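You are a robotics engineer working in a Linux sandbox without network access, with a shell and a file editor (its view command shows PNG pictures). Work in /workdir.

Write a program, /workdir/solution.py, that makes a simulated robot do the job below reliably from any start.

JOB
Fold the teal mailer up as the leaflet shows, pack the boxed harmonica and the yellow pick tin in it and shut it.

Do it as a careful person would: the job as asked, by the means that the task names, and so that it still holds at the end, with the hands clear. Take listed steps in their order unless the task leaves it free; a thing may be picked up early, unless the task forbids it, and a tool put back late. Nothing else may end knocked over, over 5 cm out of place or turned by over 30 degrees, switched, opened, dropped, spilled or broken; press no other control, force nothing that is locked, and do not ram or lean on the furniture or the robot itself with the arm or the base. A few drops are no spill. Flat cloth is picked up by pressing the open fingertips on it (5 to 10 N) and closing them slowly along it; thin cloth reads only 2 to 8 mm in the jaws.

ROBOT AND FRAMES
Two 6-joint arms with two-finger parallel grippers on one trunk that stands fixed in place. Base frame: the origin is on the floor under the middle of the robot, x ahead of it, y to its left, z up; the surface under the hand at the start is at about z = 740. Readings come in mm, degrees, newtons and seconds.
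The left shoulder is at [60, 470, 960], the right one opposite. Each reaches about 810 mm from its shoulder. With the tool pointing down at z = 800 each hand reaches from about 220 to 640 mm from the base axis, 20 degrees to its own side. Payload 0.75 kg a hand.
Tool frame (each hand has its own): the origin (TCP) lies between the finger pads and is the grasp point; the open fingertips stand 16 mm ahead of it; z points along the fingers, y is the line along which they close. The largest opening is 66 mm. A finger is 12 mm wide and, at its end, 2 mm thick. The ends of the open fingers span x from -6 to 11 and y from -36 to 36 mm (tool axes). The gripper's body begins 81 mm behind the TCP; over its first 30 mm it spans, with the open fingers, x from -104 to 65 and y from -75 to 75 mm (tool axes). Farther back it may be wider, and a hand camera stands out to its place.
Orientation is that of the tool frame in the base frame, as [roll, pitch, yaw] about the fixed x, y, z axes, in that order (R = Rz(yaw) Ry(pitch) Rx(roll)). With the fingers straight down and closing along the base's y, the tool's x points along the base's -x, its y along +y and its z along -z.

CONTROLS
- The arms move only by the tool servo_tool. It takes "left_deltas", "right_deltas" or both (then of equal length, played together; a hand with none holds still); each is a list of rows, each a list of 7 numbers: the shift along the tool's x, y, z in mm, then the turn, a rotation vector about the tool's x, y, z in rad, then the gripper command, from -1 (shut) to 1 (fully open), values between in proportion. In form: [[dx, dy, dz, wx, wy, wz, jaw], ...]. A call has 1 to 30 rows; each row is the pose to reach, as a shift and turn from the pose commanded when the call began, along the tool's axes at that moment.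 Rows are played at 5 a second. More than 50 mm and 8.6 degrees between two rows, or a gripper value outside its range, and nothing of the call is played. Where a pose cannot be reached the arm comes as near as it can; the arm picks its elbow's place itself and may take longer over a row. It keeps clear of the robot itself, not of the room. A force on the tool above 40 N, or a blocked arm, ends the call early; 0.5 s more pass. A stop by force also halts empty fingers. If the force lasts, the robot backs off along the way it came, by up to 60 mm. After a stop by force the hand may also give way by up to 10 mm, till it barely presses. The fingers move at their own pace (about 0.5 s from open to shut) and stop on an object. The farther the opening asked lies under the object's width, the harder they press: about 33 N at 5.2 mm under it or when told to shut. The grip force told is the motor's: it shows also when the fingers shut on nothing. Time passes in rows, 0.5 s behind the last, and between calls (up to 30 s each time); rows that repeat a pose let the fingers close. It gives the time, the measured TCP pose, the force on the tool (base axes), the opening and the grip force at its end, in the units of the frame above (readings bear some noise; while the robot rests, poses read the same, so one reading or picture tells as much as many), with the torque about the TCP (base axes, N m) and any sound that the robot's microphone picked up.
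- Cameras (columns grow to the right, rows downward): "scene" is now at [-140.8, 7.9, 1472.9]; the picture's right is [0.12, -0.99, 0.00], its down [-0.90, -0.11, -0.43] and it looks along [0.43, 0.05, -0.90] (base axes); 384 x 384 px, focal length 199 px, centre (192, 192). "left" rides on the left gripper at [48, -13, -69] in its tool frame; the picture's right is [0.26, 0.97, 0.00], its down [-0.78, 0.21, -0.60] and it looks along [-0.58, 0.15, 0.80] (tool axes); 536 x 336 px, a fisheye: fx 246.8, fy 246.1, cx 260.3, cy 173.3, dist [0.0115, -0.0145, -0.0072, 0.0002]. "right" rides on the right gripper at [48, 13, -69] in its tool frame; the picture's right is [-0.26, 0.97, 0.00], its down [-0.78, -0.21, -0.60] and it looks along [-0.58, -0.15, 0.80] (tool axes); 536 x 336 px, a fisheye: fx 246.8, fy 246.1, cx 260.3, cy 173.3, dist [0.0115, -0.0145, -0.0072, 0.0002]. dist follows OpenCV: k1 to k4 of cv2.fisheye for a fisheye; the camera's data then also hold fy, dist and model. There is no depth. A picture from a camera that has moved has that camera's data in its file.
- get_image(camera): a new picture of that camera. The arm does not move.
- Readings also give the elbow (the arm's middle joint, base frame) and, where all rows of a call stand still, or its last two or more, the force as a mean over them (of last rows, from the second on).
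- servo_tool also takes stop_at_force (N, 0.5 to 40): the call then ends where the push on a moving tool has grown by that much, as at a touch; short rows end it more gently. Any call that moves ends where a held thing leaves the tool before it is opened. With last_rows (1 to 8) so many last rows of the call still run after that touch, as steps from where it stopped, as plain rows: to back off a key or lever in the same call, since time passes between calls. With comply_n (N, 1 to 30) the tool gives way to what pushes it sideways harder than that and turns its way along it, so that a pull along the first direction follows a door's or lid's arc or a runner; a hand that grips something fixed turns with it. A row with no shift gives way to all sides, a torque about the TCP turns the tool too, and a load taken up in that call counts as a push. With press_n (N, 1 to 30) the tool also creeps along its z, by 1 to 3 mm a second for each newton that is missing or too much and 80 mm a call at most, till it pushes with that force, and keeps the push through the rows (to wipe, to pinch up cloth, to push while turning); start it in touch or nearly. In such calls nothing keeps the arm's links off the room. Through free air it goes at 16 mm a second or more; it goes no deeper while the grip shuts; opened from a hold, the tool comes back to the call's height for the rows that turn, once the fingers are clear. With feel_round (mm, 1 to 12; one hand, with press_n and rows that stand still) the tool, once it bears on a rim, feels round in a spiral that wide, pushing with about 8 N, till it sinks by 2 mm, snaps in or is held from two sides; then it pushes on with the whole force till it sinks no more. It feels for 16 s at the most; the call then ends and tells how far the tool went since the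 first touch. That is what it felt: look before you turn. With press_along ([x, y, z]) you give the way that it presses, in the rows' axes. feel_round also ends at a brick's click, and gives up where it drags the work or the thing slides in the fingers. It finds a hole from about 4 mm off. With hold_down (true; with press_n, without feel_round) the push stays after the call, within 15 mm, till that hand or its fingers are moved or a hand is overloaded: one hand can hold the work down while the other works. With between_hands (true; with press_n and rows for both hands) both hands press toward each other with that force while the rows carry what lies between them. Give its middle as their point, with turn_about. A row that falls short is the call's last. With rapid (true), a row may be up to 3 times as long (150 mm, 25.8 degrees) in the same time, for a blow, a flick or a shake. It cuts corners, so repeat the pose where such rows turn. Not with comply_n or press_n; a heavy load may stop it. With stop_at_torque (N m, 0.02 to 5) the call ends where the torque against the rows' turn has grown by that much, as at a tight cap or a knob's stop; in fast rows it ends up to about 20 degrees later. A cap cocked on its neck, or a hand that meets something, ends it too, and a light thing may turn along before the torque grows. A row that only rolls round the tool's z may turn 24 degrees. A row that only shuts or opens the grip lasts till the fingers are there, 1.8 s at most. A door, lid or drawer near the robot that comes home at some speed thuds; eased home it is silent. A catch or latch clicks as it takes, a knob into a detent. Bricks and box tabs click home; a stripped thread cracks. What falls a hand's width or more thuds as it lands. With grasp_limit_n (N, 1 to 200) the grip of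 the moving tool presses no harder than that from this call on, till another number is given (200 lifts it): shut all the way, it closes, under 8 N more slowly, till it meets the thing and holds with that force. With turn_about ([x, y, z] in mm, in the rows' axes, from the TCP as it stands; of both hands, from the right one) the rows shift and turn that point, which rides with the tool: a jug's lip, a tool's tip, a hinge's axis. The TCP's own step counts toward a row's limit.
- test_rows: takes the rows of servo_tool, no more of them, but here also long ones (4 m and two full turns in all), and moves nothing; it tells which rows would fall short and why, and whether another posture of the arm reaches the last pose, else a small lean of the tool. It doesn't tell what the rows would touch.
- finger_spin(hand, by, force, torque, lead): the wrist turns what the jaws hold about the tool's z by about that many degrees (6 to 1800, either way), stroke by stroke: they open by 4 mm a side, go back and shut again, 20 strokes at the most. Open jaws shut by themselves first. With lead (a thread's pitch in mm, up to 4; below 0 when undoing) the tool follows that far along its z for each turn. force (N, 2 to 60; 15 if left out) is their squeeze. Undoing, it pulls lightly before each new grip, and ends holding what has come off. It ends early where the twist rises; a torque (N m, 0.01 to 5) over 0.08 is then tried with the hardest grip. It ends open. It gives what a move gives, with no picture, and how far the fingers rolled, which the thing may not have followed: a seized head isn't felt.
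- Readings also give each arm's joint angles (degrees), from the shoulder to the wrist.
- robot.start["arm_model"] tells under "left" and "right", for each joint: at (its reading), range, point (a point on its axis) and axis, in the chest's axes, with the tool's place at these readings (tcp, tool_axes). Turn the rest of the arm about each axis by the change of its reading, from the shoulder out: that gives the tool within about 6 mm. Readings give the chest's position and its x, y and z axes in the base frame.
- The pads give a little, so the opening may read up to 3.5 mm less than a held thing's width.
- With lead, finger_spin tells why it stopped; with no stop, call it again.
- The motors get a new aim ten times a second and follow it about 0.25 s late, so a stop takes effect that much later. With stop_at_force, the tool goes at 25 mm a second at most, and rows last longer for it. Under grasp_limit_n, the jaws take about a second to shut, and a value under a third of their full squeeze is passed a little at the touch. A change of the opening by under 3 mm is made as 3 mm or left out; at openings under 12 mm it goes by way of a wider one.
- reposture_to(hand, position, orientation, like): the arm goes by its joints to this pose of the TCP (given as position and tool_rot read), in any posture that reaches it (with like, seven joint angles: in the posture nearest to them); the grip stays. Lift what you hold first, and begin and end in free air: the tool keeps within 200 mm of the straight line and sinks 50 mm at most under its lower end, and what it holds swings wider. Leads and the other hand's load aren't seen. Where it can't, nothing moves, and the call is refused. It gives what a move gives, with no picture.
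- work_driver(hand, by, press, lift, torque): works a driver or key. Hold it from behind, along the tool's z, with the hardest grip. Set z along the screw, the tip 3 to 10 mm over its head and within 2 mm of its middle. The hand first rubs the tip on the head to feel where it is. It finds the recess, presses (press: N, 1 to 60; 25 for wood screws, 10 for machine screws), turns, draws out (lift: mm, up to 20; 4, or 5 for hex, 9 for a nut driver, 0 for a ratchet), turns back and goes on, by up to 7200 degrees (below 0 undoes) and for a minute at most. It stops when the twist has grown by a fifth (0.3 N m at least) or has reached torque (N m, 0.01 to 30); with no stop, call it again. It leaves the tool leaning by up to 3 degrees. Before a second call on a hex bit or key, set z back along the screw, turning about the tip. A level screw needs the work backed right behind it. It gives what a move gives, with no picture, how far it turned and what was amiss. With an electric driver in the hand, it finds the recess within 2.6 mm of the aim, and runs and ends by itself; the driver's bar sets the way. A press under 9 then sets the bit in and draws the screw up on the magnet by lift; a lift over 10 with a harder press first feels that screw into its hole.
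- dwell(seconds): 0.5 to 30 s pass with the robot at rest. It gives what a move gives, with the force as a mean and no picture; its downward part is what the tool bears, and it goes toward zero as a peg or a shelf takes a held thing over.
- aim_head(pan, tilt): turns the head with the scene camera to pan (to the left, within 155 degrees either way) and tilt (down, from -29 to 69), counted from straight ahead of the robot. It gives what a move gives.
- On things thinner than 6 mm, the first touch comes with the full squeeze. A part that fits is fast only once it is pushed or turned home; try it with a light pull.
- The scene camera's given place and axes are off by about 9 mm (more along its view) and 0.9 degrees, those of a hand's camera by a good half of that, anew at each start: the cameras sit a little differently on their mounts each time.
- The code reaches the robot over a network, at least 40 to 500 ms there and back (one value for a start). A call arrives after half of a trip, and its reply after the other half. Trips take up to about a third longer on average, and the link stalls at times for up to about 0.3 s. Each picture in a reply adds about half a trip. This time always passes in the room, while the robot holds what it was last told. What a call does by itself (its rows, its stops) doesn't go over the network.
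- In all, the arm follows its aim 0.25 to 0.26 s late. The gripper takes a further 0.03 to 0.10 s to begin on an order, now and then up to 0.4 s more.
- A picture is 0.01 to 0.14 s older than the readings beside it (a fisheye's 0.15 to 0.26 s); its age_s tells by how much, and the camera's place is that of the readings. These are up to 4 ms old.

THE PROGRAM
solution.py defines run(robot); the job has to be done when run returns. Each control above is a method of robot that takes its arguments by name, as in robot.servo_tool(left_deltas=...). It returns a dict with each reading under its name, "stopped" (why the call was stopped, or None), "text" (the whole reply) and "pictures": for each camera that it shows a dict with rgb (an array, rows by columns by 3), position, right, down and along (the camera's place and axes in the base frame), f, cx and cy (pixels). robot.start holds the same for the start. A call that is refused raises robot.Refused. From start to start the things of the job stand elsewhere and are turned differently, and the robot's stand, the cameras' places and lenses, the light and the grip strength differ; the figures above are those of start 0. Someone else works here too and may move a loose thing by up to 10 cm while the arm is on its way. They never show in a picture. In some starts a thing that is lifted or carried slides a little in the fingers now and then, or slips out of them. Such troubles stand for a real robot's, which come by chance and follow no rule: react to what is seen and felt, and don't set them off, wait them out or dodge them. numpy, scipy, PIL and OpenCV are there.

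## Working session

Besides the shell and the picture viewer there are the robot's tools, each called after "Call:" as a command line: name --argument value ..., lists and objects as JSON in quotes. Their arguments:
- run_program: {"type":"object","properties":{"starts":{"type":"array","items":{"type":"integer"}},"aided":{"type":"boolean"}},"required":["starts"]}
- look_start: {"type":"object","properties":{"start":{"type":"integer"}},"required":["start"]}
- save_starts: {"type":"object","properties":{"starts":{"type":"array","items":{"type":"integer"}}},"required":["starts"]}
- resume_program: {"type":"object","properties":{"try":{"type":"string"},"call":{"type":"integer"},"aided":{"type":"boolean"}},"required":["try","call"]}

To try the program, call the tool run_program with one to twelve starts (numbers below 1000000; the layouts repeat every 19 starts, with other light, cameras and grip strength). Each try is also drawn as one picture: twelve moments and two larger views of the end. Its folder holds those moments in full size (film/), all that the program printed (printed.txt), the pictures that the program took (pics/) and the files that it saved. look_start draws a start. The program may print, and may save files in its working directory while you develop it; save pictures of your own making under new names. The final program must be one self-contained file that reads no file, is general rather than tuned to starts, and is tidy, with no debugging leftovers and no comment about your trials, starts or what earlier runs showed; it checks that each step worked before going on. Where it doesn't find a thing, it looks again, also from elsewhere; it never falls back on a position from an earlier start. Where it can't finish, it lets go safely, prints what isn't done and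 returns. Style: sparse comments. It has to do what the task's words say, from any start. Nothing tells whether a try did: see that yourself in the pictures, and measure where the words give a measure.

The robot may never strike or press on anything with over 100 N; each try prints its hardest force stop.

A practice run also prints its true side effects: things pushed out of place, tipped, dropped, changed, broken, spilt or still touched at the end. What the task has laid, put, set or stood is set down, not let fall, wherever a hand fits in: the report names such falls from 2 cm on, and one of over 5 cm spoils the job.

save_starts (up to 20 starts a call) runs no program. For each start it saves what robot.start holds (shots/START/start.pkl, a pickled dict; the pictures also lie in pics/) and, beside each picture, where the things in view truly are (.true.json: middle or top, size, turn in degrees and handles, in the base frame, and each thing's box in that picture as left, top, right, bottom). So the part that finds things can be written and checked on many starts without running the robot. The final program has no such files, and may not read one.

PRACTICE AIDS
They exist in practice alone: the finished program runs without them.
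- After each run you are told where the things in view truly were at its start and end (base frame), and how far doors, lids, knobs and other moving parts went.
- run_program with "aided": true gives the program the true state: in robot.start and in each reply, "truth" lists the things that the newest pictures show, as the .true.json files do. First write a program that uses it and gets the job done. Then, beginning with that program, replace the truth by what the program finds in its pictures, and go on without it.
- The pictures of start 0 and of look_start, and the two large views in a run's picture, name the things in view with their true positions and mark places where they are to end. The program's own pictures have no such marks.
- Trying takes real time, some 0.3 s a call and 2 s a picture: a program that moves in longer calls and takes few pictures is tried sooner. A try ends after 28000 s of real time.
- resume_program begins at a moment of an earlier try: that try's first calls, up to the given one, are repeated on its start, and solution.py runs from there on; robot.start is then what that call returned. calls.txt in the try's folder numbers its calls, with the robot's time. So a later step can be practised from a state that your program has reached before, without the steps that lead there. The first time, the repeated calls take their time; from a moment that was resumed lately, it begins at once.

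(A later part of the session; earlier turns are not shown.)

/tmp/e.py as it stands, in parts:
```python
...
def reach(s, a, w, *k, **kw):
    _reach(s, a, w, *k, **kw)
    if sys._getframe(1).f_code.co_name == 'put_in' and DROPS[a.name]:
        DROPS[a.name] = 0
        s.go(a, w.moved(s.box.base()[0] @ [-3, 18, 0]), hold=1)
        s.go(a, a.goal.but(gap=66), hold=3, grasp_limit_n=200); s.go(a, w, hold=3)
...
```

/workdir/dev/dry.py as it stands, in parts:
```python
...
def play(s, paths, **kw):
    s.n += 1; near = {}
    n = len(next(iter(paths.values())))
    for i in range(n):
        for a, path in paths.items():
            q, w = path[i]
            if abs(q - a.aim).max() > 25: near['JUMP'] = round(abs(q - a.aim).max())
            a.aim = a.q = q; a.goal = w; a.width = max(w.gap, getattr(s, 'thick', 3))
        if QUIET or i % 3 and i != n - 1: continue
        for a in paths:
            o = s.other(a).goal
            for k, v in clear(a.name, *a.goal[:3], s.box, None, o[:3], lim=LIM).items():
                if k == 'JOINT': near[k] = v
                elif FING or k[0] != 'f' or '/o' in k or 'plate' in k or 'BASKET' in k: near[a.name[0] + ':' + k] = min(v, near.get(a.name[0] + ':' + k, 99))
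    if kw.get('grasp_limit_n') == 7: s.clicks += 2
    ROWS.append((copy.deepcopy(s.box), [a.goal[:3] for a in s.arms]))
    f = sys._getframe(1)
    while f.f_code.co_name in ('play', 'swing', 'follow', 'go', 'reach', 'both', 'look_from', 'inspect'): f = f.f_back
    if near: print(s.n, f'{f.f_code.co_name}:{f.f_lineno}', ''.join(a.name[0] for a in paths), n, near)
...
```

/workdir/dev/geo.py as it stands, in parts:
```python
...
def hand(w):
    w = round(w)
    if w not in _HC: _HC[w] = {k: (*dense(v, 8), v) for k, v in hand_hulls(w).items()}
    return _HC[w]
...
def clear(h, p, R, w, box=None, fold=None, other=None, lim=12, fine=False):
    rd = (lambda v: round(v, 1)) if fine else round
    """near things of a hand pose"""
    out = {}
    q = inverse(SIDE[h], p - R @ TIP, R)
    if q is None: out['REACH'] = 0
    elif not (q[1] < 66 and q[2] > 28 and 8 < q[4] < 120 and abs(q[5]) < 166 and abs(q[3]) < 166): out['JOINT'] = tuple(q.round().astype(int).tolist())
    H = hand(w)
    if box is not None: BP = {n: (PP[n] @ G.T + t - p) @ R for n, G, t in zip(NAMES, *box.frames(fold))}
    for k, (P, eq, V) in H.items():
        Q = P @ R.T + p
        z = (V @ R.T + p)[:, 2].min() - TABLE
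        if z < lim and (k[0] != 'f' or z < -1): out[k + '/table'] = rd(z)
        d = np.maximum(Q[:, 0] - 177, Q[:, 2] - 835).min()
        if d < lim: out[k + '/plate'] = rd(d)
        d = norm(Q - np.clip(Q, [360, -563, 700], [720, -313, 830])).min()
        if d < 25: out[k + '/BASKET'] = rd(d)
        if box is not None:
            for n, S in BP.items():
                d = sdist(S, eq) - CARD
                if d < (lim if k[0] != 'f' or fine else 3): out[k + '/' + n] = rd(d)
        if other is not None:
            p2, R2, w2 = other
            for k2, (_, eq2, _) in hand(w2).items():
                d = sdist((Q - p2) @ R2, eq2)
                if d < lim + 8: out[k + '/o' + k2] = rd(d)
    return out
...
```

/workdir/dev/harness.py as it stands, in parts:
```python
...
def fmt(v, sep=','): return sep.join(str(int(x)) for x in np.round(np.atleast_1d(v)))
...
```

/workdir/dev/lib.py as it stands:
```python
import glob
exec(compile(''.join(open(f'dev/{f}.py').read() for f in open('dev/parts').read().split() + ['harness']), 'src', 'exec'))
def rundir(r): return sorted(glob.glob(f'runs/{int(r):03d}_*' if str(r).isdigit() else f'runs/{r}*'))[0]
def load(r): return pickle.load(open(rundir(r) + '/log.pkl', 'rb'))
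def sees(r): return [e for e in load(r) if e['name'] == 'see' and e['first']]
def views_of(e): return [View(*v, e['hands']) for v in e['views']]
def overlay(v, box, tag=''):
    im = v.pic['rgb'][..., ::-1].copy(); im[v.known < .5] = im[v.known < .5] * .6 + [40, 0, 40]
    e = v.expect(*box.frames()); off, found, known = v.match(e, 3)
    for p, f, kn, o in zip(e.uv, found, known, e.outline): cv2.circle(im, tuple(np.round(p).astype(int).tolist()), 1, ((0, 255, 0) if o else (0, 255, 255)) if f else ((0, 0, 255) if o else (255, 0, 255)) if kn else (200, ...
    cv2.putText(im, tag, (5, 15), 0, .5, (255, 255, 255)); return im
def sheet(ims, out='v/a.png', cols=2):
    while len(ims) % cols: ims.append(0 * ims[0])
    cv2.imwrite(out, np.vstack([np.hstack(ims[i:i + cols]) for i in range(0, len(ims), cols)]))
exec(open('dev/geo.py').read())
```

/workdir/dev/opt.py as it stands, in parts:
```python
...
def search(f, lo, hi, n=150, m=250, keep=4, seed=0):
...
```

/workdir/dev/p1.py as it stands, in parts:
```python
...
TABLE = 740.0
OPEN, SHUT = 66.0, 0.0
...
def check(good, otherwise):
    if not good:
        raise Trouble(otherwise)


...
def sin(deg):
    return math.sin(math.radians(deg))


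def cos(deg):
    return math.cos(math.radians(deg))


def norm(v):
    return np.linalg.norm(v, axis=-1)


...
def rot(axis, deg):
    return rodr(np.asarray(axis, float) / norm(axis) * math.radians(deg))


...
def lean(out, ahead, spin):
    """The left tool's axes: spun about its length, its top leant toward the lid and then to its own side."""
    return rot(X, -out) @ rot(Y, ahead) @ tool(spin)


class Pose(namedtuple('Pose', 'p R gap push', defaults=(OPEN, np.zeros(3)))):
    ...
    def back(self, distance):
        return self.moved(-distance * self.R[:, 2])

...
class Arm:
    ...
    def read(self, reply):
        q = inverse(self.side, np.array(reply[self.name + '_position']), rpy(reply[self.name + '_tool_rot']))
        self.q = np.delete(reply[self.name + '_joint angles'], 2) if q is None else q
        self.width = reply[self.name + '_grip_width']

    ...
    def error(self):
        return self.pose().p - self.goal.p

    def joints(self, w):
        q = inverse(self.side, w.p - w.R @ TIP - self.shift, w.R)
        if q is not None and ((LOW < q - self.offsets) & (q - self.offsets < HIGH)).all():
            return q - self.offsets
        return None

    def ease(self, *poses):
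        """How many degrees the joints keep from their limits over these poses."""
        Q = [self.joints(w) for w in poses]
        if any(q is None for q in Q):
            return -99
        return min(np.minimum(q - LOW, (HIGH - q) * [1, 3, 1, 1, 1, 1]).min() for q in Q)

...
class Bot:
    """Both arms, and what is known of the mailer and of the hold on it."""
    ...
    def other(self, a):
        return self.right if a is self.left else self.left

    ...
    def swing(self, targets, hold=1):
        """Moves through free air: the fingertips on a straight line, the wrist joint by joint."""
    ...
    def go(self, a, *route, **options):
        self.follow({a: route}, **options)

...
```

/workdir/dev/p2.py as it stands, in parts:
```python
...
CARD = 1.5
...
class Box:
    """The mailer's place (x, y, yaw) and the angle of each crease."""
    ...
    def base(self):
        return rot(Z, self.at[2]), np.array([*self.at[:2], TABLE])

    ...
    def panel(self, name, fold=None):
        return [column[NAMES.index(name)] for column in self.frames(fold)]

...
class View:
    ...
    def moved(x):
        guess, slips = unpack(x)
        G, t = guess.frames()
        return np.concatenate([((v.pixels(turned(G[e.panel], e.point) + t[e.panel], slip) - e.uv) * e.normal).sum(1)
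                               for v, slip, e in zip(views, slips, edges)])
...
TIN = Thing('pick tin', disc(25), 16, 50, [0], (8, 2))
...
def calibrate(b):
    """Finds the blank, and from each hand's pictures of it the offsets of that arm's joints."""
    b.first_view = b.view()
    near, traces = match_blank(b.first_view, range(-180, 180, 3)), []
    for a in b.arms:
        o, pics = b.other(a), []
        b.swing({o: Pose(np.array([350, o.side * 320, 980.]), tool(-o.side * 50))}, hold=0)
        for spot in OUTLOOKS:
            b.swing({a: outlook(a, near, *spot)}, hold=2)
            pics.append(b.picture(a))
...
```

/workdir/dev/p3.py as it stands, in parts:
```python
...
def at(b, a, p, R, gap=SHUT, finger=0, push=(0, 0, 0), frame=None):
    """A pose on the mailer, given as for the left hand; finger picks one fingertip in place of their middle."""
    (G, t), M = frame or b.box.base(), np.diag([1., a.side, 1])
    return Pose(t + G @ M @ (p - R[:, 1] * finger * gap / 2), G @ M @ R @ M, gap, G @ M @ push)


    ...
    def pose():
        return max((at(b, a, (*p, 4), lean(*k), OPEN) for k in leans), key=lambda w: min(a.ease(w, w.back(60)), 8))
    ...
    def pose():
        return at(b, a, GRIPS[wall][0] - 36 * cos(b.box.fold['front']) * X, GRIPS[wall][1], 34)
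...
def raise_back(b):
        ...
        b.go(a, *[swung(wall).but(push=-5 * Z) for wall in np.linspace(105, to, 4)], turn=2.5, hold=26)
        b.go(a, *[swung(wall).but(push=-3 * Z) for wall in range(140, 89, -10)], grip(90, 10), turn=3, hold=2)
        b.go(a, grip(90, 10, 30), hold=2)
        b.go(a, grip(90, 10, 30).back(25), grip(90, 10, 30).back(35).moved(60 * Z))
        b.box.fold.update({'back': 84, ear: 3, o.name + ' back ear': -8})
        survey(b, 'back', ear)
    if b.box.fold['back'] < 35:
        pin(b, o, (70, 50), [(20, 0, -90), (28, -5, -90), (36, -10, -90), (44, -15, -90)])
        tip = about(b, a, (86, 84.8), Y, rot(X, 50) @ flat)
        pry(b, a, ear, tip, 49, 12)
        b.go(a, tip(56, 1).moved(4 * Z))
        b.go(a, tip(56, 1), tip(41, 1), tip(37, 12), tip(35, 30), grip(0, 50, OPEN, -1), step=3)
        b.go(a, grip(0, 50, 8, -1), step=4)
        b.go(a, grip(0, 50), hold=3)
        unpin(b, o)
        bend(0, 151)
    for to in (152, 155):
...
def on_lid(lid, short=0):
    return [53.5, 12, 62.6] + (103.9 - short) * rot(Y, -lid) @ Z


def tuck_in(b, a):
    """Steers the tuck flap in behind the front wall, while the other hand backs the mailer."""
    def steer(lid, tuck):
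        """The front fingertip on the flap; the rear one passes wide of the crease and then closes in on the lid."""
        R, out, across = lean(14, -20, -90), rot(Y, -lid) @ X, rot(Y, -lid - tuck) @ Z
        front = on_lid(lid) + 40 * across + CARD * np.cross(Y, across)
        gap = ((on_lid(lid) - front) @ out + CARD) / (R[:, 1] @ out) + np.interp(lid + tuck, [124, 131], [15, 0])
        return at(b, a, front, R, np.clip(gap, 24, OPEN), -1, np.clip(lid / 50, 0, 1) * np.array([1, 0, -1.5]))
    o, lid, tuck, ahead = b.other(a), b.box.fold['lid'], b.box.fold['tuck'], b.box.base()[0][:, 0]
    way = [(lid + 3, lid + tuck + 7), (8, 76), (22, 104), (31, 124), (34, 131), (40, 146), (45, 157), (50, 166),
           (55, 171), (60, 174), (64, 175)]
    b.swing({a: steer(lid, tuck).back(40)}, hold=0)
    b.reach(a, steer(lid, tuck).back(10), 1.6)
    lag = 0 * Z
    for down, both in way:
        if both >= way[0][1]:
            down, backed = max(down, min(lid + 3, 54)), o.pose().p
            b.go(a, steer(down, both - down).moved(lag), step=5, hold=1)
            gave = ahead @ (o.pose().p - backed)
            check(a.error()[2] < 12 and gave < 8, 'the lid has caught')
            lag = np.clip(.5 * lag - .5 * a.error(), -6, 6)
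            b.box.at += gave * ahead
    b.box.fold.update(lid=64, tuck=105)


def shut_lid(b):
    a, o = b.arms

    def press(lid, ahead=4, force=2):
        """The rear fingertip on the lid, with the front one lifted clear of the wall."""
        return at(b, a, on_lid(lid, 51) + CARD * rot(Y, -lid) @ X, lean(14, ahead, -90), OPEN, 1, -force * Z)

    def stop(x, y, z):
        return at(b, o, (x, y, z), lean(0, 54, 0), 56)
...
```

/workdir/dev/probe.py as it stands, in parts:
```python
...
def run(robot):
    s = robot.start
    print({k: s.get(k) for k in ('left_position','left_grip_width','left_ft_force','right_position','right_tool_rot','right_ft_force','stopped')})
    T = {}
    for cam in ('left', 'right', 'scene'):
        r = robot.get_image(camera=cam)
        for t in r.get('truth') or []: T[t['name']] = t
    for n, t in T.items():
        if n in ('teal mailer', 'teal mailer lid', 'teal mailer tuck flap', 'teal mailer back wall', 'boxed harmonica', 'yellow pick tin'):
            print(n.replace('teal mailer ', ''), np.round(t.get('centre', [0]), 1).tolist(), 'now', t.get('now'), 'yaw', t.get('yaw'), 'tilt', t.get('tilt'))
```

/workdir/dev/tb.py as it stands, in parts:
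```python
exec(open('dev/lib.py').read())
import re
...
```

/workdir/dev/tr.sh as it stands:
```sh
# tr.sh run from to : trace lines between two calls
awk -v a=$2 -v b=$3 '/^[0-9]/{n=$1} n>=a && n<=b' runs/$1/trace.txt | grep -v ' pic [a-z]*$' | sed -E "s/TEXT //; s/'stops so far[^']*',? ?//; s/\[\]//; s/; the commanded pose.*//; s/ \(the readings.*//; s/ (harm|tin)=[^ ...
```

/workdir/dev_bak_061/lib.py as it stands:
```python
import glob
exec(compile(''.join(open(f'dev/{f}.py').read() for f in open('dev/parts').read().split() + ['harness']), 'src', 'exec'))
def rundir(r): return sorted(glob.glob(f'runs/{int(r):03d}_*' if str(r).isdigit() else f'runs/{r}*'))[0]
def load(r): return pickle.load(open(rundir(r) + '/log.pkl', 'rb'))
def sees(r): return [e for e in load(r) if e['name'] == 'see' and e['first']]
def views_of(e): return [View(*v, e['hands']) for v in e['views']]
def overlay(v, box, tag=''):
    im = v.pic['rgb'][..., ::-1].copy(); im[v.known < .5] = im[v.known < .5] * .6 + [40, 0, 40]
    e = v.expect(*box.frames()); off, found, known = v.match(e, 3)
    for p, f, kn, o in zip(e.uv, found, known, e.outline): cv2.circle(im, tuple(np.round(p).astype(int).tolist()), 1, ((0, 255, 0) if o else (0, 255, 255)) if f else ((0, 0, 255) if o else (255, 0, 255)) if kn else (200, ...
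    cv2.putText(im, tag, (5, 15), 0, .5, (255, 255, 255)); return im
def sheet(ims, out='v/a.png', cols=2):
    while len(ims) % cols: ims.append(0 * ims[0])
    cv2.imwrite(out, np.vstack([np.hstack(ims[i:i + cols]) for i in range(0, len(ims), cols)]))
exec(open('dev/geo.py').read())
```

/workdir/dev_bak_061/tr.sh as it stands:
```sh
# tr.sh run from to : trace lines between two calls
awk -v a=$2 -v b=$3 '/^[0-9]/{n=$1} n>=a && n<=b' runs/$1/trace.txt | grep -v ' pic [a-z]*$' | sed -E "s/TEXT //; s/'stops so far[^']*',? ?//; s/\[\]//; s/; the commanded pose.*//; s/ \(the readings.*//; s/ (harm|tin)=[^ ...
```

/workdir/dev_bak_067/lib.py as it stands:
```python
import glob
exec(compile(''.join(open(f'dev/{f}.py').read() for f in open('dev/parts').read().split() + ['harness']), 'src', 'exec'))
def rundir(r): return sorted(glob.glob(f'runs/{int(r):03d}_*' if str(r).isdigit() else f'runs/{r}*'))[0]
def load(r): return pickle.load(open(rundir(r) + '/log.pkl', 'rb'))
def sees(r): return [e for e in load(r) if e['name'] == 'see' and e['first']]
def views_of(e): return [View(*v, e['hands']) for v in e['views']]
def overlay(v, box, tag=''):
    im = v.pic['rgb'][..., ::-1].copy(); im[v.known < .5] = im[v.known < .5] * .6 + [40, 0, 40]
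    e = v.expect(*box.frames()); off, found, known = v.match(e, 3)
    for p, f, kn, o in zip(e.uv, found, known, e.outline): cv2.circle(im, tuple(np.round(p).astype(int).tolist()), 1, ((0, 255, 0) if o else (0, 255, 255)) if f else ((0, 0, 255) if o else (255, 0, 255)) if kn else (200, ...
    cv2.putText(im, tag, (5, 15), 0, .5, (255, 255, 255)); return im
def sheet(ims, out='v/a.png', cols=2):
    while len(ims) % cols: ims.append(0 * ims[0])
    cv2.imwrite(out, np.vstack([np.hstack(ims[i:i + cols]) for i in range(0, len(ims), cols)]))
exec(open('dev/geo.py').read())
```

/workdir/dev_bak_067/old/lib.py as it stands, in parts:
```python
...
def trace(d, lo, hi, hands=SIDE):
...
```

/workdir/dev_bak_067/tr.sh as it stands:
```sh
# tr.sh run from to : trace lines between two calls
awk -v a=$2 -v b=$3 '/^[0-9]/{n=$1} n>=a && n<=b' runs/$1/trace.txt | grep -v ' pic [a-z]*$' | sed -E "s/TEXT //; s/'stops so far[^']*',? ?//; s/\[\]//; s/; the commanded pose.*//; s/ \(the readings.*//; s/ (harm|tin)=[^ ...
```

```bash
cd /workdir && bash dev/tr.sh 083_start61 626 860 | grep -E 'tuck_in:1594|TROUBLE|shut_lid:162[58]|take|grasp' | sed -E 's/ w[0-9.]+//' | cut -c1-110 | head -70; python3 - <<'E'
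exec(open('dev/lib.py').read())
L=load('083_start61')
ims=[]
for e in L:
    if e['name']=='get_image' and e['n'] in (537,538,550,572,573,598):
        p=list(e['r']['pictures'].values())[0]; im=p['rgb'][...,::-1].copy(); cv2.putText(im,str(e['n']),(5,15),0,.5,(255,255,255)); ims.append(im)
print(len(ims)); sheet(ims,cols=3)
E
```

```text
643 grasp:976 l3:-44,85,77 e-1,0,1
644 grasp:977 l6:-28,85,47 e-1,0,3
648 grasp:978 l4:-31,86,44 e-3,1,0 Li=88 box=281/-31/-31/0/0
649 take:995 l6:-17,87,44 e-6,-3,0 box=293/-37/-32/0/0
   # TROUBLE the side wall has slid in the jaws
673 grasp:976 l3:-44,87,76 e0,2,0
675 grasp:977 l6:-26,85,44 e2,1,0
679 grasp:978 l4:-29,86,44 e-1,1,0 box=284/-30/-27/1/0
680 take:995 l6:-10,90,44 e-1,2,0 box=299/-34/-30/1/0
682 take:999 l3:-28,85,43 e0,1,-1 box=299/-35/-30/0/0
705 tuck_in:1594 l4:49,15,157 e-1,1,2 lid=-3 tuck=126
706 tuck_in:1594 l13:-4,18,142 e2,4,3 box=296/-33/-30/0/0 lid=16 tuck=103
707 tuck_in:1594 l4:-9,18,140 e8,7,12 box=295/-33/-29/0/0 lid=18 tuck=102
708 tuck_in:1594 l5:-7,16,125 e14,7,14 box=294/-34/-29/0/0 lid=23 tuck=114
   # TROUBLE the lid has caught
732 grasp:976 l3:-45,86,79 e-1,1,2
736 grasp:977 l6:-26,85,45 e3,1,1
739 grasp:978 l4:-30,86,42 e-1,1,-2 box=274/-21/-23/0/0
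740 take:995 l10:10,86,43 e-1,1,-1 box=299/-34/-30/1/0
742 take:999 l3:-28,86,42 e0,1,-2 box=300/-35/-30/1/0
762 tuck_in:1594 l4:26,17,173 e-1,3,-1 tuck=94
763 tuck_in:1594 l7:1,15,160 e-1,2,-1 tuck=87
764 tuck_in:1594 l6:-6,14,143 e1,1,2 lid=6 tuck=129
765 tuck_in:1594 l4:-17,13,132 e-1,1,2 lid=8 tuck=125
766 tuck_in:1594 l4:-17,13,115 e-1,0,-1 tuck=138
767 tuck_in:1594 l3:-18,15,105 e-2,2,-2 box=297/-32/-31/1/0 lid=3 tuck=131
768 tuck_in:1594 l3:-17,15,96 e-3,3,-3 lid=0 tuck=127
769 tuck_in:1594 l3:-18,15,90 e-3,4,-2 box=297/-32/-31/1/1 lid=-1 tuck=125
770 tuck_in:1594 l3:-18,13,83 e-3,2,-2 box=296/-32/-31/2/2 tuck=123
771 tuck_in:1594 l3:-21,14,74 e-5,2,-6 box=295/-31/-31/3/2 tuck=90
772 shut_lid:1625 l5:-29,12,82 e-1,0,-2 B=89 box=288/-29/-31/11/12 lid=-4
773 shut_lid:1628 l11:-39,15,54 e-7,2,-12 box=287/-28/-31/13/14 lid=2 tuck=145
   # TROUBLE the lid does not stay shut
802 grasp:976 l3:-42,84,81 e2,-1,4
806 grasp:977 l6:-27,84,46 e2,0,2
810 grasp:978 l4:-29,85,44 e0,1,0 box=278/-24/-32/1/0
811 take:995 l6:-7,85,44 e-2,-1,0 box=297/-36/-31/1/0
815 take:999 l3:-28,84,44 e0,-1,0 box=300/-38/-31/1/0
832 tuck_in:1594 l4:30,16,178 e-1,2,-1 lid=2 tuck=90
833 tuck_in:1594 l8:3,15,160 e1,2,0 B=90 lid=4 tuck=86
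834 tuck_in:1594 l6:-6,14,144 e1,1,3 lid=7 tuck=125
835 tuck_in:1594 l4:-16,14,132 e0,1,3 lid=9 tuck=124
836 tuck_in:1594 l4:-19,13,116 e-2,1,1 tuck=135
837 tuck_in:1594 l3:-18,14,105 e-3,1,0 box=295/-35/-31/1/0 lid=3 tuck=128
838 tuck_in:1594 l3:-17,15,97 e-3,2,-1 lid=-1 tuck=126
839 tuck_in:1594 l3:-17,14,90 e-2,2,-1 tuck=125
840 tuck_in:1594 l3:-18,14,82 e-2,2,-2 box=294/-35/-31/1/1 lid=-2 tuck=124
841 tuck_in:1594 l3:-19,14,77 e-3,2,-1 box=294/-34/-31/2/2 tuck=122
842 shut_lid:1625 l5:-29,12,82 e-1,0,-2 B=89 box=287/-30/-31/11/11 lid=-4
843 shut_lid:1628 l11:-39,15,55 e-6,2,-11 box=285/-30/-31/13/14 lid=2 tuck=143
   # TROUBLE the lid does not stay shut
6
```

View /workdir/v/a.png

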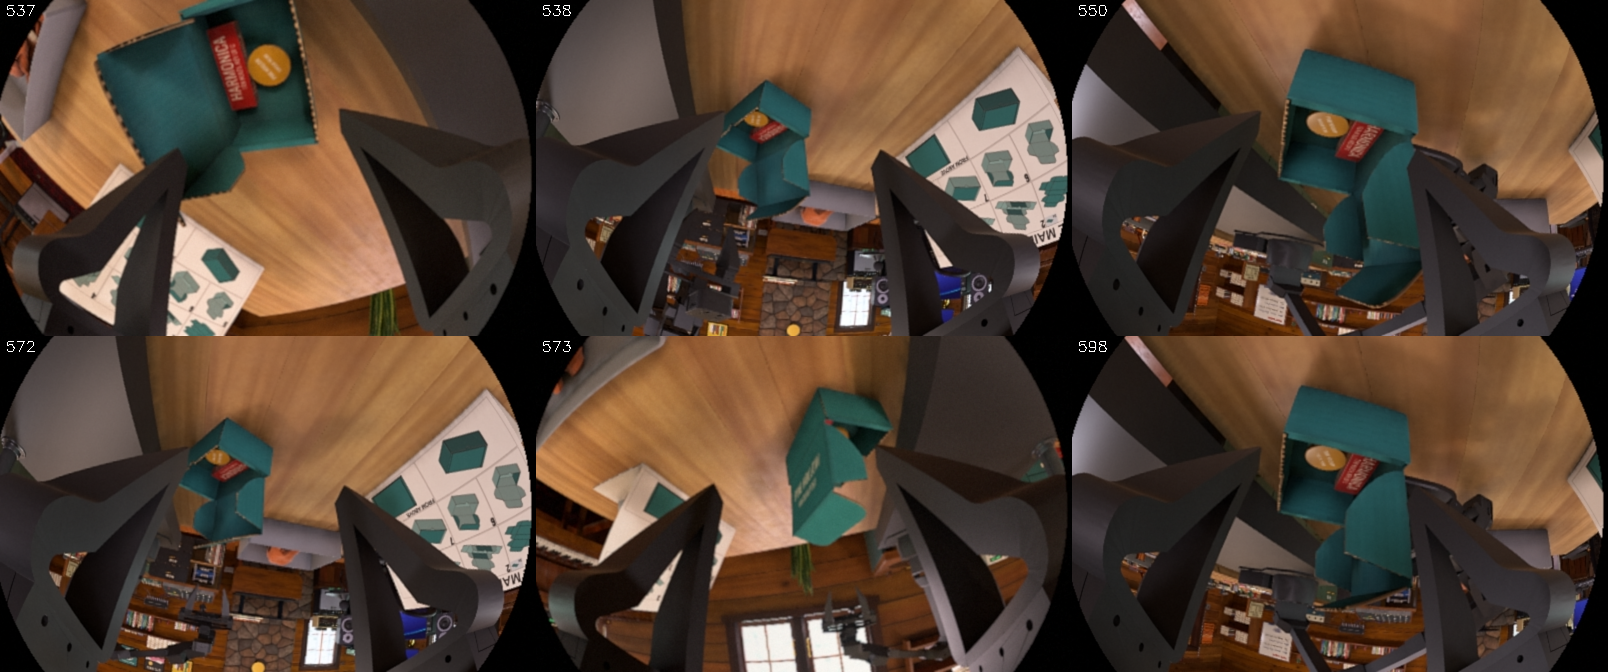

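```bash
cd /workdir && python3 - <<'E'
import glob,re
for f in sorted(glob.glob('runs/*/trace.txt')):
    if int(f[5:8])<58: continue
    t=open(f).read().split('== 10')[0]
    if '== 0' not in t: continue
    H=[(l.split()[0],l.split()[1],re.search(r'harm=(\S+)',l)[1]) for l in t.split('\n') if 'harm=' in l]
    T=[(l.split()[0],l.split()[1],re.search(r'tin=(\S+)',l)[1]) for l in t.split('\n') if ' tin=' in l]
    s=int(re.search(r'start(\d+)',f)[1])
    if len(H)>1 or len(T)>1: print(f[5:16],'L',s%19,H[0][2],[f'{n} {w.split(":")[0]} {h}' for n,w,h in H[1:]], T[1:])
E
bash dev/tr.sh 083_start60 130 143 1 | cut -c1-170
python3 - <<'E'
exec(open('/workdir/dev/lib.py').read())
import json
for s in range(19):
    f=glob.glob(f'shots/{s}/pics/*scene.true.json')
    if not f: print(s,'-'); continue
    J=json.load(open(f[0])); J=J if isinstance(J,list) else J.get('things',J)
    d={t['name']:t for t in J}
    print(s,*[(n[:5],np.round(d[n]['centre'][:2]).astype(int).tolist(),round(d[n]['yaw'])) for n in ('teal mailer','boxed harmonica','yellow pick tin') if n in d])
E
```

```text
059_start22 L 3 437/308/750/-117/0 ['98 raise_back 472/318/750/-93/0', '99 raise_back 479/319/750/-85/0', '101 raise_back 487/321/750/-88/0'] []
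061_start19 L 0 397/306/750/-37/0 ['164 raise_back 463/300/750/-48/0', '165 raise_back 473/303/750/-45/0', '167 raise_back 469/316/750/-44/0'] []
061_start37 L 18 449/335/750/-115/0 ['262 raise_back 454/340/750/-112/0', '263 raise_back 454/341/750/-111/0', '265 raise_back 453/345/750/-113/0'] []
064_start32 L 13 427/320/750/-81/0 ['109 raise_back 451/327/750/-64/0', '110 raise_back 456/329/750/-59/0'] []
064_start34 L 15 436/314/750/-29/0 ['107 raise_back 438/317/750/-26/0', '109 raise_back 438/318/750/-25/0'] []
064_start37 L 18 449/335/750/-115/0 ['128 raise_back 454/340/750/-112/0', '129 raise_back 454/341/750/-111/0', '131 raise_back 454/344/750/-112/0'] []
068_start38 L 0 397/306/750/-37/0 ['142 bend 458/302/750/-44/0', '143 bend 466/303/750/-42/0', '145 bend 452/318/750/-36/0'] []
071_start38 L 0 397/306/750/-37/0 ['173 bend 414/322/750/-23/0', '176 bend 414/325/750/-21/0'] []
072_start32 L 13 427/320/750/-81/0 ['117 bend 450/328/750/-65/0', '118 bend 456/329/750/-59/0'] []
072_start34 L 15 436/314/750/-29/0 ['132 bend 438/317/750/-26/0', '134 bend 438/317/750/-25/0'] []
072_start37 L 18 449/335/750/-115/0 ['138 bend 453/339/750/-112/0', '139 bend 454/341/750/-111/0', '141 bend 453/344/750/-113/0'] []
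083_start60 L 3 437/308/750/-117/0 ['136 bend 471/318/750/-94/0', '137 bend 478/318/750/-86/0', '139 bend 457/318/757/-82/90'] []
130 raise_back:1168 l19:87,80,39 e-1,3,-2 w66.0 Lbe=44
131 raise_back:1169 l8:87,102,20 e-1,2,-2 w8.1
132 raise_back:1170 l4:87,101,21 e-1,0,0 w1.9 Lbe=49
133 unpin:966 r9:49,-86,48 e-3,1,-4 w66.0 box=344/-22/50/1/0
134 unpin:967 r13:-222,-151,238 e-1,1,-2 w66.0
135 bend:1156 l30:4,111,39 w2.2 B=54 Lbe=19 box=368/-14/25/3/2
136 bend:1156 l19:50,108,38 e-3,-2,2 w2.2 B=86 Lbe=-10 box=388/-9/10/3/1 harm=471/318/750/-94/0
137 bend:1157 l30:30,107,32 w3.1 B=143 Lbe=-29 Rbe=-11 box=373/2/-1/0/0 harm=478/318/750/-86/0
138 bend:1157 l26:29,107,31 e-1,1,1 w2.2 B=146 Lbe=-31 Rbe=-21 box=369/3/-2/1/0
139 bend:1158 l30:49,111,35 w1.9 B=90 Lbe=6 Lo=3 Lt=2 Rbe=-8 box=377/-1/1/10/5 harm=457/318/757/-82/90
140 bend:1158 l3:49,110,35 e-1,0,-1 w1.9 box=382/-4/3/11/5
141 bend:1159 l3:49,110,36 e-1,0,0 w29.8 B=84 Lbe=2 Lo=1 box=382/-3/4/1/0
142 bend:1160 l4:42,136,116 e-2,-2,0 w29.8
143 survey:950 l30:-49,281,230 w66.0 r30:-57,-292,238 w66.0
0 ('teal ', [289, 1], -73) ('boxed', [397, 306], -37) ('yello', [335, -280], -90)
1 ('teal ', [297, -37], -82) ('boxed', [413, 382], 81) ('yello', [335, -280], -90)
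2 ('teal ', [242, -18], -93) ('boxed', [350, 326], 125) ('yello', [285, -280], -90)
3 ('teal ', [369, 18], -56) ('boxed', [437, 308], -117) ('yello', [335, -280], -90)
4 ('teal ', [334, 8], -81) ('boxed', [427, 414], -150) ('yello', [335, -280], -90)
5 ('teal ', [349, -68], -124) ('boxed', [449, 317], -4) ('yello', [335, -280], -90)
6 ('teal ', [282, 35], -59) ('boxed', [424, 349], 159) ('yello', [335, -280], -90)
7 ('teal ', [336, -39], -121) ('boxed', [434, 366], 48) ('yello', [335, -280], -90)
8 ('teal ', [265, -22], -115) ('boxed', [449, 383], 116) ('yello', [335, -280], -90)
9 ('teal ', [288, 6], -70) ('boxed', [407, 394], -16) ('yello', [335, -280], -90)
10 ('teal ', [326, 67], -118) ('boxed', [436, 355], -21) ('yello', [335, -280], -90)
11 ('teal ', [294, 60], -117) ('boxed', [409, 393], -159) ('yello', [335, -280], -90)
12 ('teal ', [342, -42], -57) ('boxed', [428, 423], 67) ('yello', [335, -280], -90)
13 ('teal ', [266, -2], -62) ('boxed', [427, 320], -81) ('yello', [335, -280], -90)
14 ('teal ', [242, -2], -90) ('boxed', [359, 405], -111) ('yello', [285, -280], -90)
15 ('teal ', [339, -4], -58) ('boxed', [436, 314], -29) ('yello', [335, -280], -90)
16 ('teal ', [321, 17], -124) ('boxed', [373, 398], -51) ('yello', [285, -280], -90)
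17 ('teal ', [295, 34], -124) ('boxed', [444, 325], 128) ('yello', [335, -280], -90)
18 ('teal ', [321, 45], -58) ('boxed', [449, 335], -115) ('yello', [335, -280], -90)
```

```bash
cd /workdir && cat > dev/th.py <<'E'
exec(open('dev/lib.py').read())
class Fake: start = pickle.load(open('shots/4/start.pkl', 'rb'))
def harm_pts(x, y, yaw):
    P = np.array([(u, v, w) for u in np.linspace(-54, 54, 19) for v in np.linspace(-17, 17, 7) for w in (0, 10, 21)])
    return P @ rot(Z, yaw).T + [x, y, TABLE]
b = Bot(Fake); a = b.left
ear, z = 'left back ear', -np.array([sin(35), cos(35), 0]); flat = np.array([np.cross(Z, z), Z, z]).T
def grip(wall, deg, gap=SHUT, finger=0): return at(b, a, (88, 110, CARD + finger * CARD), flat, gap, finger, frame=b.box.panel(ear, {'back': wall, ear: deg}))
def swung(wall): return grip(wall, np.interp(wall, [0, 45, 90, 120, 155], [50, 35, 0, -20, -35]))
start = np.array([348, -20, 47.]); b.box = Box(start)
for wall in (*range(0, 91, 10), 105, 120, 135, 151):
    b.box.at = start + ([385, 0, 0] - start) * np.clip(wall - 20, 0, 70) / 70
    w = swung(wall); out = []
    for k, (P, eq, V) in hand(3).items():
        Q = V @ w.R.T + w.p; low = Q[Q[:, 2].argmin()]
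        if k[0] != 'f' and low[2] < TABLE + 45: out.append(f'{k} {fmt(low - [0, 0, TABLE])}')
    print(wall, fmt(w.p), fmt(a.joints(w)), out)
E
python3 dev/th.py
```

```text
0 334,113,761 35,34,123,105,42,153 ['rail 304,232,27', 'cam 372,211,27']
10 331,111,766 40,30,127,114,33,142 ['rail 300,229,37']
20 327,109,770 45,27,129,128,25,125 []
30 343,111,773 44,27,127,125,21,115 []
40 359,112,775 43,27,125,126,20,101 []
50 374,113,776 41,29,124,128,23,82 []
60 390,114,776 37,31,122,123,30,67 ['mount 295,240,36']
70 406,114,776 32,35,118,112,36,57 ['mount 345,258,21']
80 423,113,776 28,38,111,100,42,50 ['mount 402,267,13']
90 438,110,776 26,42,102,87,48,45 ['mount 462,264,13']
105 434,110,776 26,41,103,87,46,27 ['mount 444,265,14']
120 429,108,776 28,39,105,86,41,11 ['mount 467,261,31']
135 422,107,774 31,36,111,96,34,-11 ['rail 375,221,42']
151 415,106,770 36,34,116,119,26,-45 ['rail 374,221,37']
```

```bash
cd /workdir && cat > dev/th.py <<'E'
exec(open('dev/lib.py').read())
class Fake: start = pickle.load(open('shots/4/start.pkl', 'rb'))
b = Bot(Fake)
for ang in (35, 42, 46, 50):
  for a in b.arms:
    ear, z = a.name + ' back ear', -np.array([sin(ang), cos(ang), 0]); flat = np.array([np.cross(Z, z), Z, z]).T
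    def grip(wall, deg, gap=SHUT, finger=0): return at(b, a, (88, 110, CARD + finger * CARD), flat, gap, finger, frame=b.box.panel(ear, {'back': wall, ear: deg}))
    def swung(wall): return grip(wall, np.interp(wall, [0, 45, 90, 120, 155], [50, 35, 0, -20, -35]))
    start = np.array([348, -20 * a.side, 47. * a.side]); b.box = Box(start); out = []; Q5 = []
    for wall in (*range(0, 91, 10), 105, 120, 135, 155):
        b.box.at = start + ([385, 16 - 16 * a.side, 0] - start) * np.clip(wall - 20, 0, 70) / 70
        w = swung(wall)
        low = min(((V @ w.R.T + w.p)[:, 2].min() - TABLE, k) for k, (P, eq, V) in hand(3).items() if k[0] != 'f')
        q = a.joints(w); c = clear(a.name, w.p, w.R, 3, b.box, {'back': wall, ear: np.interp(wall, [0, 45, 90, 120, 155], [50, 35, 0, -20, -35])}, lim=5)
        out.append(f'{low[0]:.0f}{low[1][0]}/{a.ease(w):.0f}' + ''.join(f'[{k}={v}]' for k, v in c.items() if 'back ear' not in k and 'table' not in k))
    print(ang, a.name[0], *out)
E
python3 dev/th.py
```

```text
35 l 27c/19 37r/29 46r/21 52r/17 55r/16 55r/19 36m/26 21m/32 13m/38 13m/44 14m/42 31m/37 42r/30 37r/21
35 r 27c/19 37r/29 46r/21 52r/17 55r/15 55r/18 36m/24 21m/30 13m/36 13m/42 14m/40 31m/35 42r/27 37r/18
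42 l 17c/16 32r/23 44r/26 55r/22 60r/19[cam/left wing=4] 61r/19[cam/left wing=3] 53m/23[cam/left wing=1] 39m/28[cam/left wing=-1] 31m/33[cam/left wing=-2] 31m/39[cam/left wing=-2] 33m/35[cam/left wing=-1] 48m/29[cam/left wing=0] 48r/21[cam/left wing=2] 37r/18[cam/left wing=4]
42 r 17c/16[body/BASKET=16] 32r/23 44r/26 55r/22 60r/18[cam/right wing=4] 61r/18[cam/right wing=3] 53m/22[cam/right wing=1] 39m/26[cam/right wing=-1] 31m/31[cam/right wing=-2] 31m/37[cam/right wing=-2] 33m/33[cam/right wing=-1] 48m/27[cam/right wing=0] 48r/18[cam/right wing=2] 37r/15[cam/right wing=4]
46 l 12c/14 29r/20[cam/left wing=5] 42r/27[cam/left wing=3] 54r/26[cam/left wing=1] 62r/22[cam/left wing=-1] 64r/21[cam/left wing=-3] 62m/24[cam/left wing=-5] 49m/27[cam/left wing=-6] 42m/32[cam/left wing=-7] 42m/36[cam/left wing=-7] 43m/31[cam/left wing=-7] 57m/24[cam/left wing=-5] 51r/16[cam/left wing=-4] 36r/3[JOINT=(44, 33, 120, 168, 22, -89)][cam/left wing=-2]
46 r 12c/14[body/BASKET=8] 29r/20[cam/right wing=5] 42r/27[cam/right wing=3] 54r/25[cam/right wing=1] 62r/22[cam/right wing=-1] 64r/21[cam/right wing=-3] 62m/23[cam/right wing=-5] 49m/26[cam/right wing=-6] 42m/30[cam/right wing=-7] 42m/35[cam/right wing=-7] 43m/29[cam/right wing=-7] 57m/22[cam/right wing=-5] 51r/13[cam/right wing=-4] 36r/-99[JOINT=(47, 35, 115, 174, 18, -92)][cam/right wing=-2]
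50 l 7c/12[cam/left wing=3] 26r/18[cam/left wing=2] 39r/23[cam/left wing=0] 53r/23[cam/left wing=-2] 63r/25[cam/left wing=-3] 67r/25[cam/left wing=-5] 70r/26[cam/left wing=-9] 59m/28[cam/left wing=-11] 53m/31[cam/left wing=-12] 53m/35[cam/left wing=-12] 54m/28[cam/left wing=-11] 66m/19[cam/left wing=-10] 54r/11[cam/left wing=-8] 35r/-99[JOINT=(46, 33, 121, -177, 22, -102)][cam/left wing=-4]
50 r 7c/12[cam/right wing=2][body/BASKET=0] 26r/18[cam/right wing=1] 39r/23[cam/right wing=0] 53r/22[cam/right wing=-1] 63r/24[cam/right wing=-3] 67r/24[cam/right wing=-5] 70r/25[cam/right wing=-10] 59m/27[cam/right wing=-11] 53m/30[cam/right wing=-12] 53m/34[cam/right wing=-12] 54m/26[cam/right wing=-12] 66m/18[cam/right wing=-10] 54r/8[cam/right wing=-8] 35r/3[JOINT=(49, 35, 115, -168, 19, -107)][cam/right wing=-3]
```

```bash
cd /workdir && cat > dev/th.py <<'E'
exec(open('dev/lib.py').read())
class Fake: start = pickle.load(open('shots/4/start.pkl', 'rb'))
b = Bot(Fake)
for ang, e0, gx, gy in ((35, 50, 88, 110), (42, 56, 88, 110), (42, 56, 88, 114), (41, 56, 90, 114), (38, 54, 95, 114), (35, 50, 99, 114)):
  for a in b.arms:
    ear, z = a.name + ' back ear', -np.array([sin(ang), cos(ang), 0]); flat = np.array([np.cross(Z, z), Z, z]).T
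    def grip(wall, deg, gap=SHUT, finger=0): return at(b, a, (gx, gy, CARD + finger * CARD), flat, gap, finger, frame=b.box.panel(ear, {'back': wall, ear: deg}))
    E = lambda wall: np.interp(wall, [0, 45, 90, 120, 155], [e0, 35, 0, -20, -35])
    start = np.array([348, -20 * a.side, 47. * a.side]); b.box = Box(start); out = []; worst = {}
    for wall in (0, 10, 30, 50, 70, 80, 90, 105, 120, 135, 155):
        b.box.at = start + ([385, 16 - 16 * a.side, 0] - start) * np.clip(wall - 20, 0, 70) / 70
        w = grip(wall, E(wall))
        low = min(((V @ w.R.T + w.p)[:, 2].min() - TABLE, k) for k, (P, eq, V) in hand(3).items() if k[0] != 'f')
        c = clear(a.name, w.p, w.R, 3, b.box, {'back': wall, ear: E(wall)}, lim=12, fine=True)
        for k, v in c.items():
            if 'back ear' not in k and 'table' not in k and k != 'JOINT' and (v < 4 or k[0] != 'f'): worst[k] = min(v, worst.get(k, 99))
        out.append(f'{low[0]:.0f}{low[1][0]}/{a.ease(w):.0f}')
    print(ang, e0, gx, gy, a.name[0], *out, {k: float(v) for k, v in worst.items()})
E
python3 dev/th.py
```

```text
35 50 88 110 l 27c/19 37r/29 52r/17 55r/19 21m/32 13m/38 13m/44 14m/42 31m/37 42r/30 37r/21 {'cam/left wing': 6.1}
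35 50 88 110 r 27c/19 37r/29 52r/17 55r/18 21m/30 13m/36 13m/42 14m/40 31m/35 42r/27 37r/18 {'cam/right wing': 6.1}
42 56 88 110 l 22c/3 41r/11 58r/20 61r/19 39m/28 31m/33 31m/39 33m/35 48m/29 48r/21 37r/18 {'cam/left wing': -1.9}
42 56 88 110 r 22c/3 41r/11 58r/20 61r/18 39m/26 31m/31 31m/37 33m/33 48m/27 48r/18 37r/15 {'cam/right wing': -1.9}
42 56 88 114 l 26c/2 44r/11 60r/20 63r/19 39m/28 31m/33 31m/39 33m/35 48m/29 49r/21 39r/18 {'cam/left wing': 1.1}
42 56 88 114 r 26c/2 44r/11 60r/20 63r/18 39m/26 31m/32 31m/37 33m/33 48m/27 49r/19 39r/15 {'cam/right wing': 1.1}
41 56 90 114 l 27c/2 46r/12 62r/20 63r/19 38m/29 31m/34 31m/39 32m/36 48m/30 50r/22 40r/18 {'cam/left wing': 1.9}
41 56 90 114 r 27c/2 46r/12 62r/19 63r/18 38m/27 31m/32 31m/38 32m/34 48m/28 50r/20 40r/15 {'cam/right wing': 1.7}
38 54 95 114 l 30c/8 46r/17 62r/18 64r/18 35m/30 28m/36 28m/42 29m/39 45m/34 51r/26 42r/20 {'cam/left wing': 5.4}
38 54 95 114 r 30c/8 46r/17 62r/17 64r/17 35m/28 28m/34 28m/40 29m/37 45m/32 51r/23 42r/16 {'cam/right wing': 5.4}
35 50 99 114 l 30c/19 42r/29 60r/17 65r/18 31m/32 24m/38 24m/44 25m/42 41m/37 51r/30 43r/21 {'cam/left wing': 11.4}
35 50 99 114 r 30c/19 42r/29 60r/17 65r/17 31m/30 24m/36 24m/42 25m/40 41m/35 51r/27 43r/18 {'cam/right wing': 11.4}
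```

```bash
cd /workdir && python3 - <<'E'
s=open('dev/p3.py').read()
def rep(a,b):
    global s
    assert s.count(a)==1,(a,s.count(a)); s=s.replace(a,b)
rep("-np.array([sin(35), cos(35), 0])","-np.array([sin(40), cos(40), 0])")
rep("at(b, a, (88, 110, CARD + finger * CARD)","at(b, a, (93, 110, CARD + finger * CARD)")
rep("rot(X, 50) @ flat)","rot(X, 50) @ rot(Z, 5) @ flat)")
rep("[385, 16 - 16 * a.side, 0]","[385, 12 - 20 * a.side, 0]")
i=s.index('def tuck_in(b, a):'); j=s.index('def shut_lid(b):')
s=s[:i]+'''def tuck_in(b, a):
    """Steers the tuck flap in behind the front wall, while the other hand backs the mailer."""
    def steer(lid, slope):
        """The front fingertip on the flap; the rear one passes wide of the crease and then closes in on the lid."""
        R = lean(14, np.interp(slope, [45, 104], [-6, -20]), -90)
        out, across = rot(Y, -lid) @ X, rot(Y, -slope) @ Z
        front = on_lid(lid) + 37 * across + CARD * np.cross(Y, across)
        gap = ((on_lid(lid) - front) @ out + CARD) / (R[:, 1] @ out) + np.interp(slope, [124, 131], [15, 0])
        return at(b, a, front, R, np.clip(gap, 24, OPEN), -1, np.clip(lid / 50, 0, 1) * np.array([1, 0, -1.5]))
    o, lid, tuck, ahead = b.other(a), b.box.fold['lid'], b.box.fold['tuck'], b.box.base()[0][:, 0]
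    way = [(lid, lid + tuck + 9), (8, 78), (22, 104), (31, 124), (34, 131), (40, 146), (45, 157), (50, 166), (55, 171),
           (60, 174), (64, 175)]
    b.swing({a: steer(lid, lid + tuck - 26).back(50)}, hold=0)
    b.reach(a, steer(lid, lid + tuck - 26), 1.6)
    lag = 0 * Z
    for down, slope in way:
        if slope >= way[0][1]:
            # Only while the flap is bent does the fingertip have the friction to take the lid along.
            down, backed = max(min(down, slope - tuck - 14), min(lid + 2, 54)), o.pose().p
            b.go(a, steer(down, slope).moved(lag), step=5, hold=1)
            gave = ahead @ (o.pose().p - backed)
            check(a.error()[2] < 12 and gave < 8, 'the lid has caught')
            lag = np.clip(.5 * lag - .5 * a.error(), -6, 6)
            b.box.at += gave * ahead
    b.box.fold.update(lid=64, tuck=105)


'''+s[j:]
open('dev/p3.py','w').write(s)
g=open('dev/geo.py').read()
g=g.replace("        if box is not None:\n            for n, S in BP","""        d = norm(Q - np.clip(Q, [296, 250, 700], [505, 480, 761])).min()
        if d < 15 and ZONES: out[k + '/HARM'] = rd(d)
        d = norm(Q - np.clip(Q, [260, -305, 700], [360, -255, 756])).min()
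        if d < 15 and ZONES: out[k + '/TIN'] = rd(d)
        if box is not None:
            for n, S in BP""")+"\nZONES = True\n"
open('dev/geo.py','w').write(g)
d=open('dev/dry.py').read().replace("or 'BASKET' in k","or 'BASKET' in k or 'HARM' in k or 'TIN' in k"); open('dev/dry.py','w').write(d)
E
echo ---- plus; python3 dev/dry.py 'LIM=3; b.box=Box((369,18,34)); steps(1,9)' | grep -v pried | cut -c1-200; echo ---- minus; python3 dev/dry.py 'LIM=3; b.box=Box((349,-68,-34)); steps(1,2)' | grep -v pried| cut -c1-200; python3 dev/dry.py 'FING=True; LIM=8; steps(12,12)' | grep -v pried
python3 - <<'E'
exec(open('/workdir/dev/lib.py').read())
L=load('083_start60'); ims=[]
for e in L:
    if e['name']=='get_image' and 412<e['n']<432:
        p=list(e['r']['pictures'].values())[0]; im=p['rgb'][...,::-1].copy()
        if im.shape[1]==536: cv2.putText(im,str(e['n']),(5,15),0,.5,(255,255,255)); ims.append(im)
sheet(ims[-6:],cols=3)
E
bash dev/tr.sh 083_start60 412 443 | grep '#' | cut -c1-100
```

```text
---- plus
== 1 raise the front wall
49 raise_front:1125 r 28 {'r:f-/ocam': 4}
50 raise_front:1126 r 61 {'r:f-/ocam': 7, 'r:f-/of-': 9}
51 raise_front:1127 r 17 {'r:f-/of-': 11}
== 2 raise the back wall
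61 tap:1071 l 7 {'l:f-/HARM': 13, 'l:rail/HARM': 10}
62 tap:1071 l 9 {'l:f-/HARM': 14, 'l:rail/HARM': 10}
63 tap:1071 l 9 {'l:rail/HARM': 10}
64 tap:1071 l 9 {'l:rail/HARM': 11}
65 tap:1071 l 9 {'l:rail/HARM': 11}
66 tap:1071 l 9 {'l:rail/HARM': 12}
67 tap:1071 l 9 {'l:rail/HARM': 13}
68 tap:1071 l 10 {'l:rail/HARM': 12}
69 pry:1099 l 5 {'l:rail/HARM': 11}
70 pry:1100 l 2 {'l:rail/HARM': 11}
71 pry:1101 l 22 {'l:rail/HARM': 11}
74 tap:1071 l 7 {'l:f-/HARM': 13, 'l:rail/HARM': 10}
75 tap:1071 l 9 {'l:f-/HARM': 14, 'l:rail/HARM': 10}
76 tap:1071 l 9 {'l:rail/HARM': 10}
77 tap:1071 l 9 {'l:rail/HARM': 11}
78 tap:1071 l 9 {'l:rail/HARM': 11}
79 tap:1071 l 9 {'l:rail/HARM': 12}
80 tap:1071 l 9 {'l:rail/HARM': 13}
81 tap:1071 l 10 {'l:rail/HARM': 12}
82 pry:1099 l 5 {'l:rail/HARM': 11}
83 pry:1100 l 2 {'l:rail/HARM': 11}
84 pry:1101 l 22 {'l:rail/HARM': 11}
87 raise_back:1168 l 19 {'l:rail/HARM': 12, 'JOINT': (30, 37, 112, 86, 49, 167)}
88 raise_back:1169 l 8 {'JOINT': (30, 37, 113, 86, 49, 166), 'l:rail/HARM': 5}
89 raise_back:1170 l 4 {'l:rail/HARM': 3}
92 bend:1156 l 47 {'l:rail/HARM': 6, 'l:mount/HARM': 9}
93 bend:1157 l 56 {'l:mount/HARM': 10}
94 bend:1158 l 33 {'l:mount/HARM': 9}
95 bend:1159 l 3 {'l:mount/HARM': 10}
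== 3 fold the left ears in
107 fold_ear:1197 l 8 {'l:rail/HARM': 8}
108 fold_ear:1198 l 32 {'l:rail/HARM': 5}
== 4 fold the right ears in
== 5 raise, roll and lock the right side wall
152 take:995 l 15 {'l:rail/left wing': -9, 'l:rail/lid': -2}
157 raise_side:1241 r 3 {'r:f-/TIN': 15, 'r:mount/BASKET': 16, 'r:arm/BASKET': 24}
158 raise_side:1242 r 6 {'r:mount/BASKET': 20}
== 6 raise, roll and lock the left side wall
192 take:995 r 18 {'r:rail/right wing': -14}
197 raise_side:1241 l 3 {'l:f+/HARM': 4}
198 raise_side:1242 l 6 {'l:f+/HARM': 7}
== 7 bend the tuck flap
== 8 bend the left wing
== 9 bend the right wing
---- minus
== 1 raise the front wall
1 drag:1031 lr 18 {'r:cam/BASKET': 16}
2 drag:1033 lr 4 {'r:cam/BASKET': 2, 'r:rail/BASKET': 16}
3 drag:1036 lr 3 {'r:rail/BASKET': 15, 'r:cam/BASKET': 2}
4 glide:1010 lr 2 {'r:rail/BASKET': 19, 'r:cam/BASKET': 5}
5 glide:1010 lr 2 {'r:cam/BASKET': 13}
6 glide:1010 lr 2 {'r:cam/BASKET': 21}
38 raise_front:1125 l 28 {'l:f+/ocam': 4}
39 raise_front:1126 l 61 {'l:f+/ocam': 7, 'l:f+/of+': 9}
40 raise_front:1127 l 17 {'l:f+/of+': 11}
== 2 raise the back wall
85 bend:1160 r 4 {'r:mount/BASKET': 19}
== 12 shut the lid
338 shut_lid:1623 r 7 {'r:f+/back': -3, 'r:f-/back': -1, 'r:cam/lid': 4}
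   # see 2 far16 353/362-1 306,-32,-29 jump 1,0,1 err 7,-1,0 Lw=91(94)
   # glimpse 0.62 [445.7 318.4  65.7]
   # hover 0.3 [475.5 317.5  99.5]
   # glimpse 0.93 [473.4 314.6  97.7]
   # hover 0.33 [463.2 309.6  98.9]
   # glimpse 0.37 [466.9 315.1  94.9]
   # hover 0.33 [463.5 310.7  99.4]
   # glimpse 0.94 [475.9 314.6  98.3]
   # hover 0.32 [463.4 309.2  98.6]
   # glimpse 0.18 [497.5 237.3  67.2]
   # glimpse 0.17 [463.2 430.5  86.6]
   # glimpse 0.22 [472.  332.4  98.5]
   # glimpse 0.51 [470.2 331.1 100.3]
   # hover 0.3 [463.8 314.1  96.9]
   # TROUBLE the harmonica is not to be seenTraceback (most recent call last):
  File "/workdir/dev/dry.py", line 48, in <module>
    exec(sys.argv[1])
    ~~~~^^^^^^^^^^^^^
  File "<string>", line 1, in <module>
  File "/workdir/dev/dry.py", line 47, in steps
    f(b, *args)
    ~^^^^^^^^^^
  File "src", line 1626, in shut_lid
  File "src", line 1589, in tuck_in
  File "src", line 323, in swing
Trouble: a pose is out of reach
```

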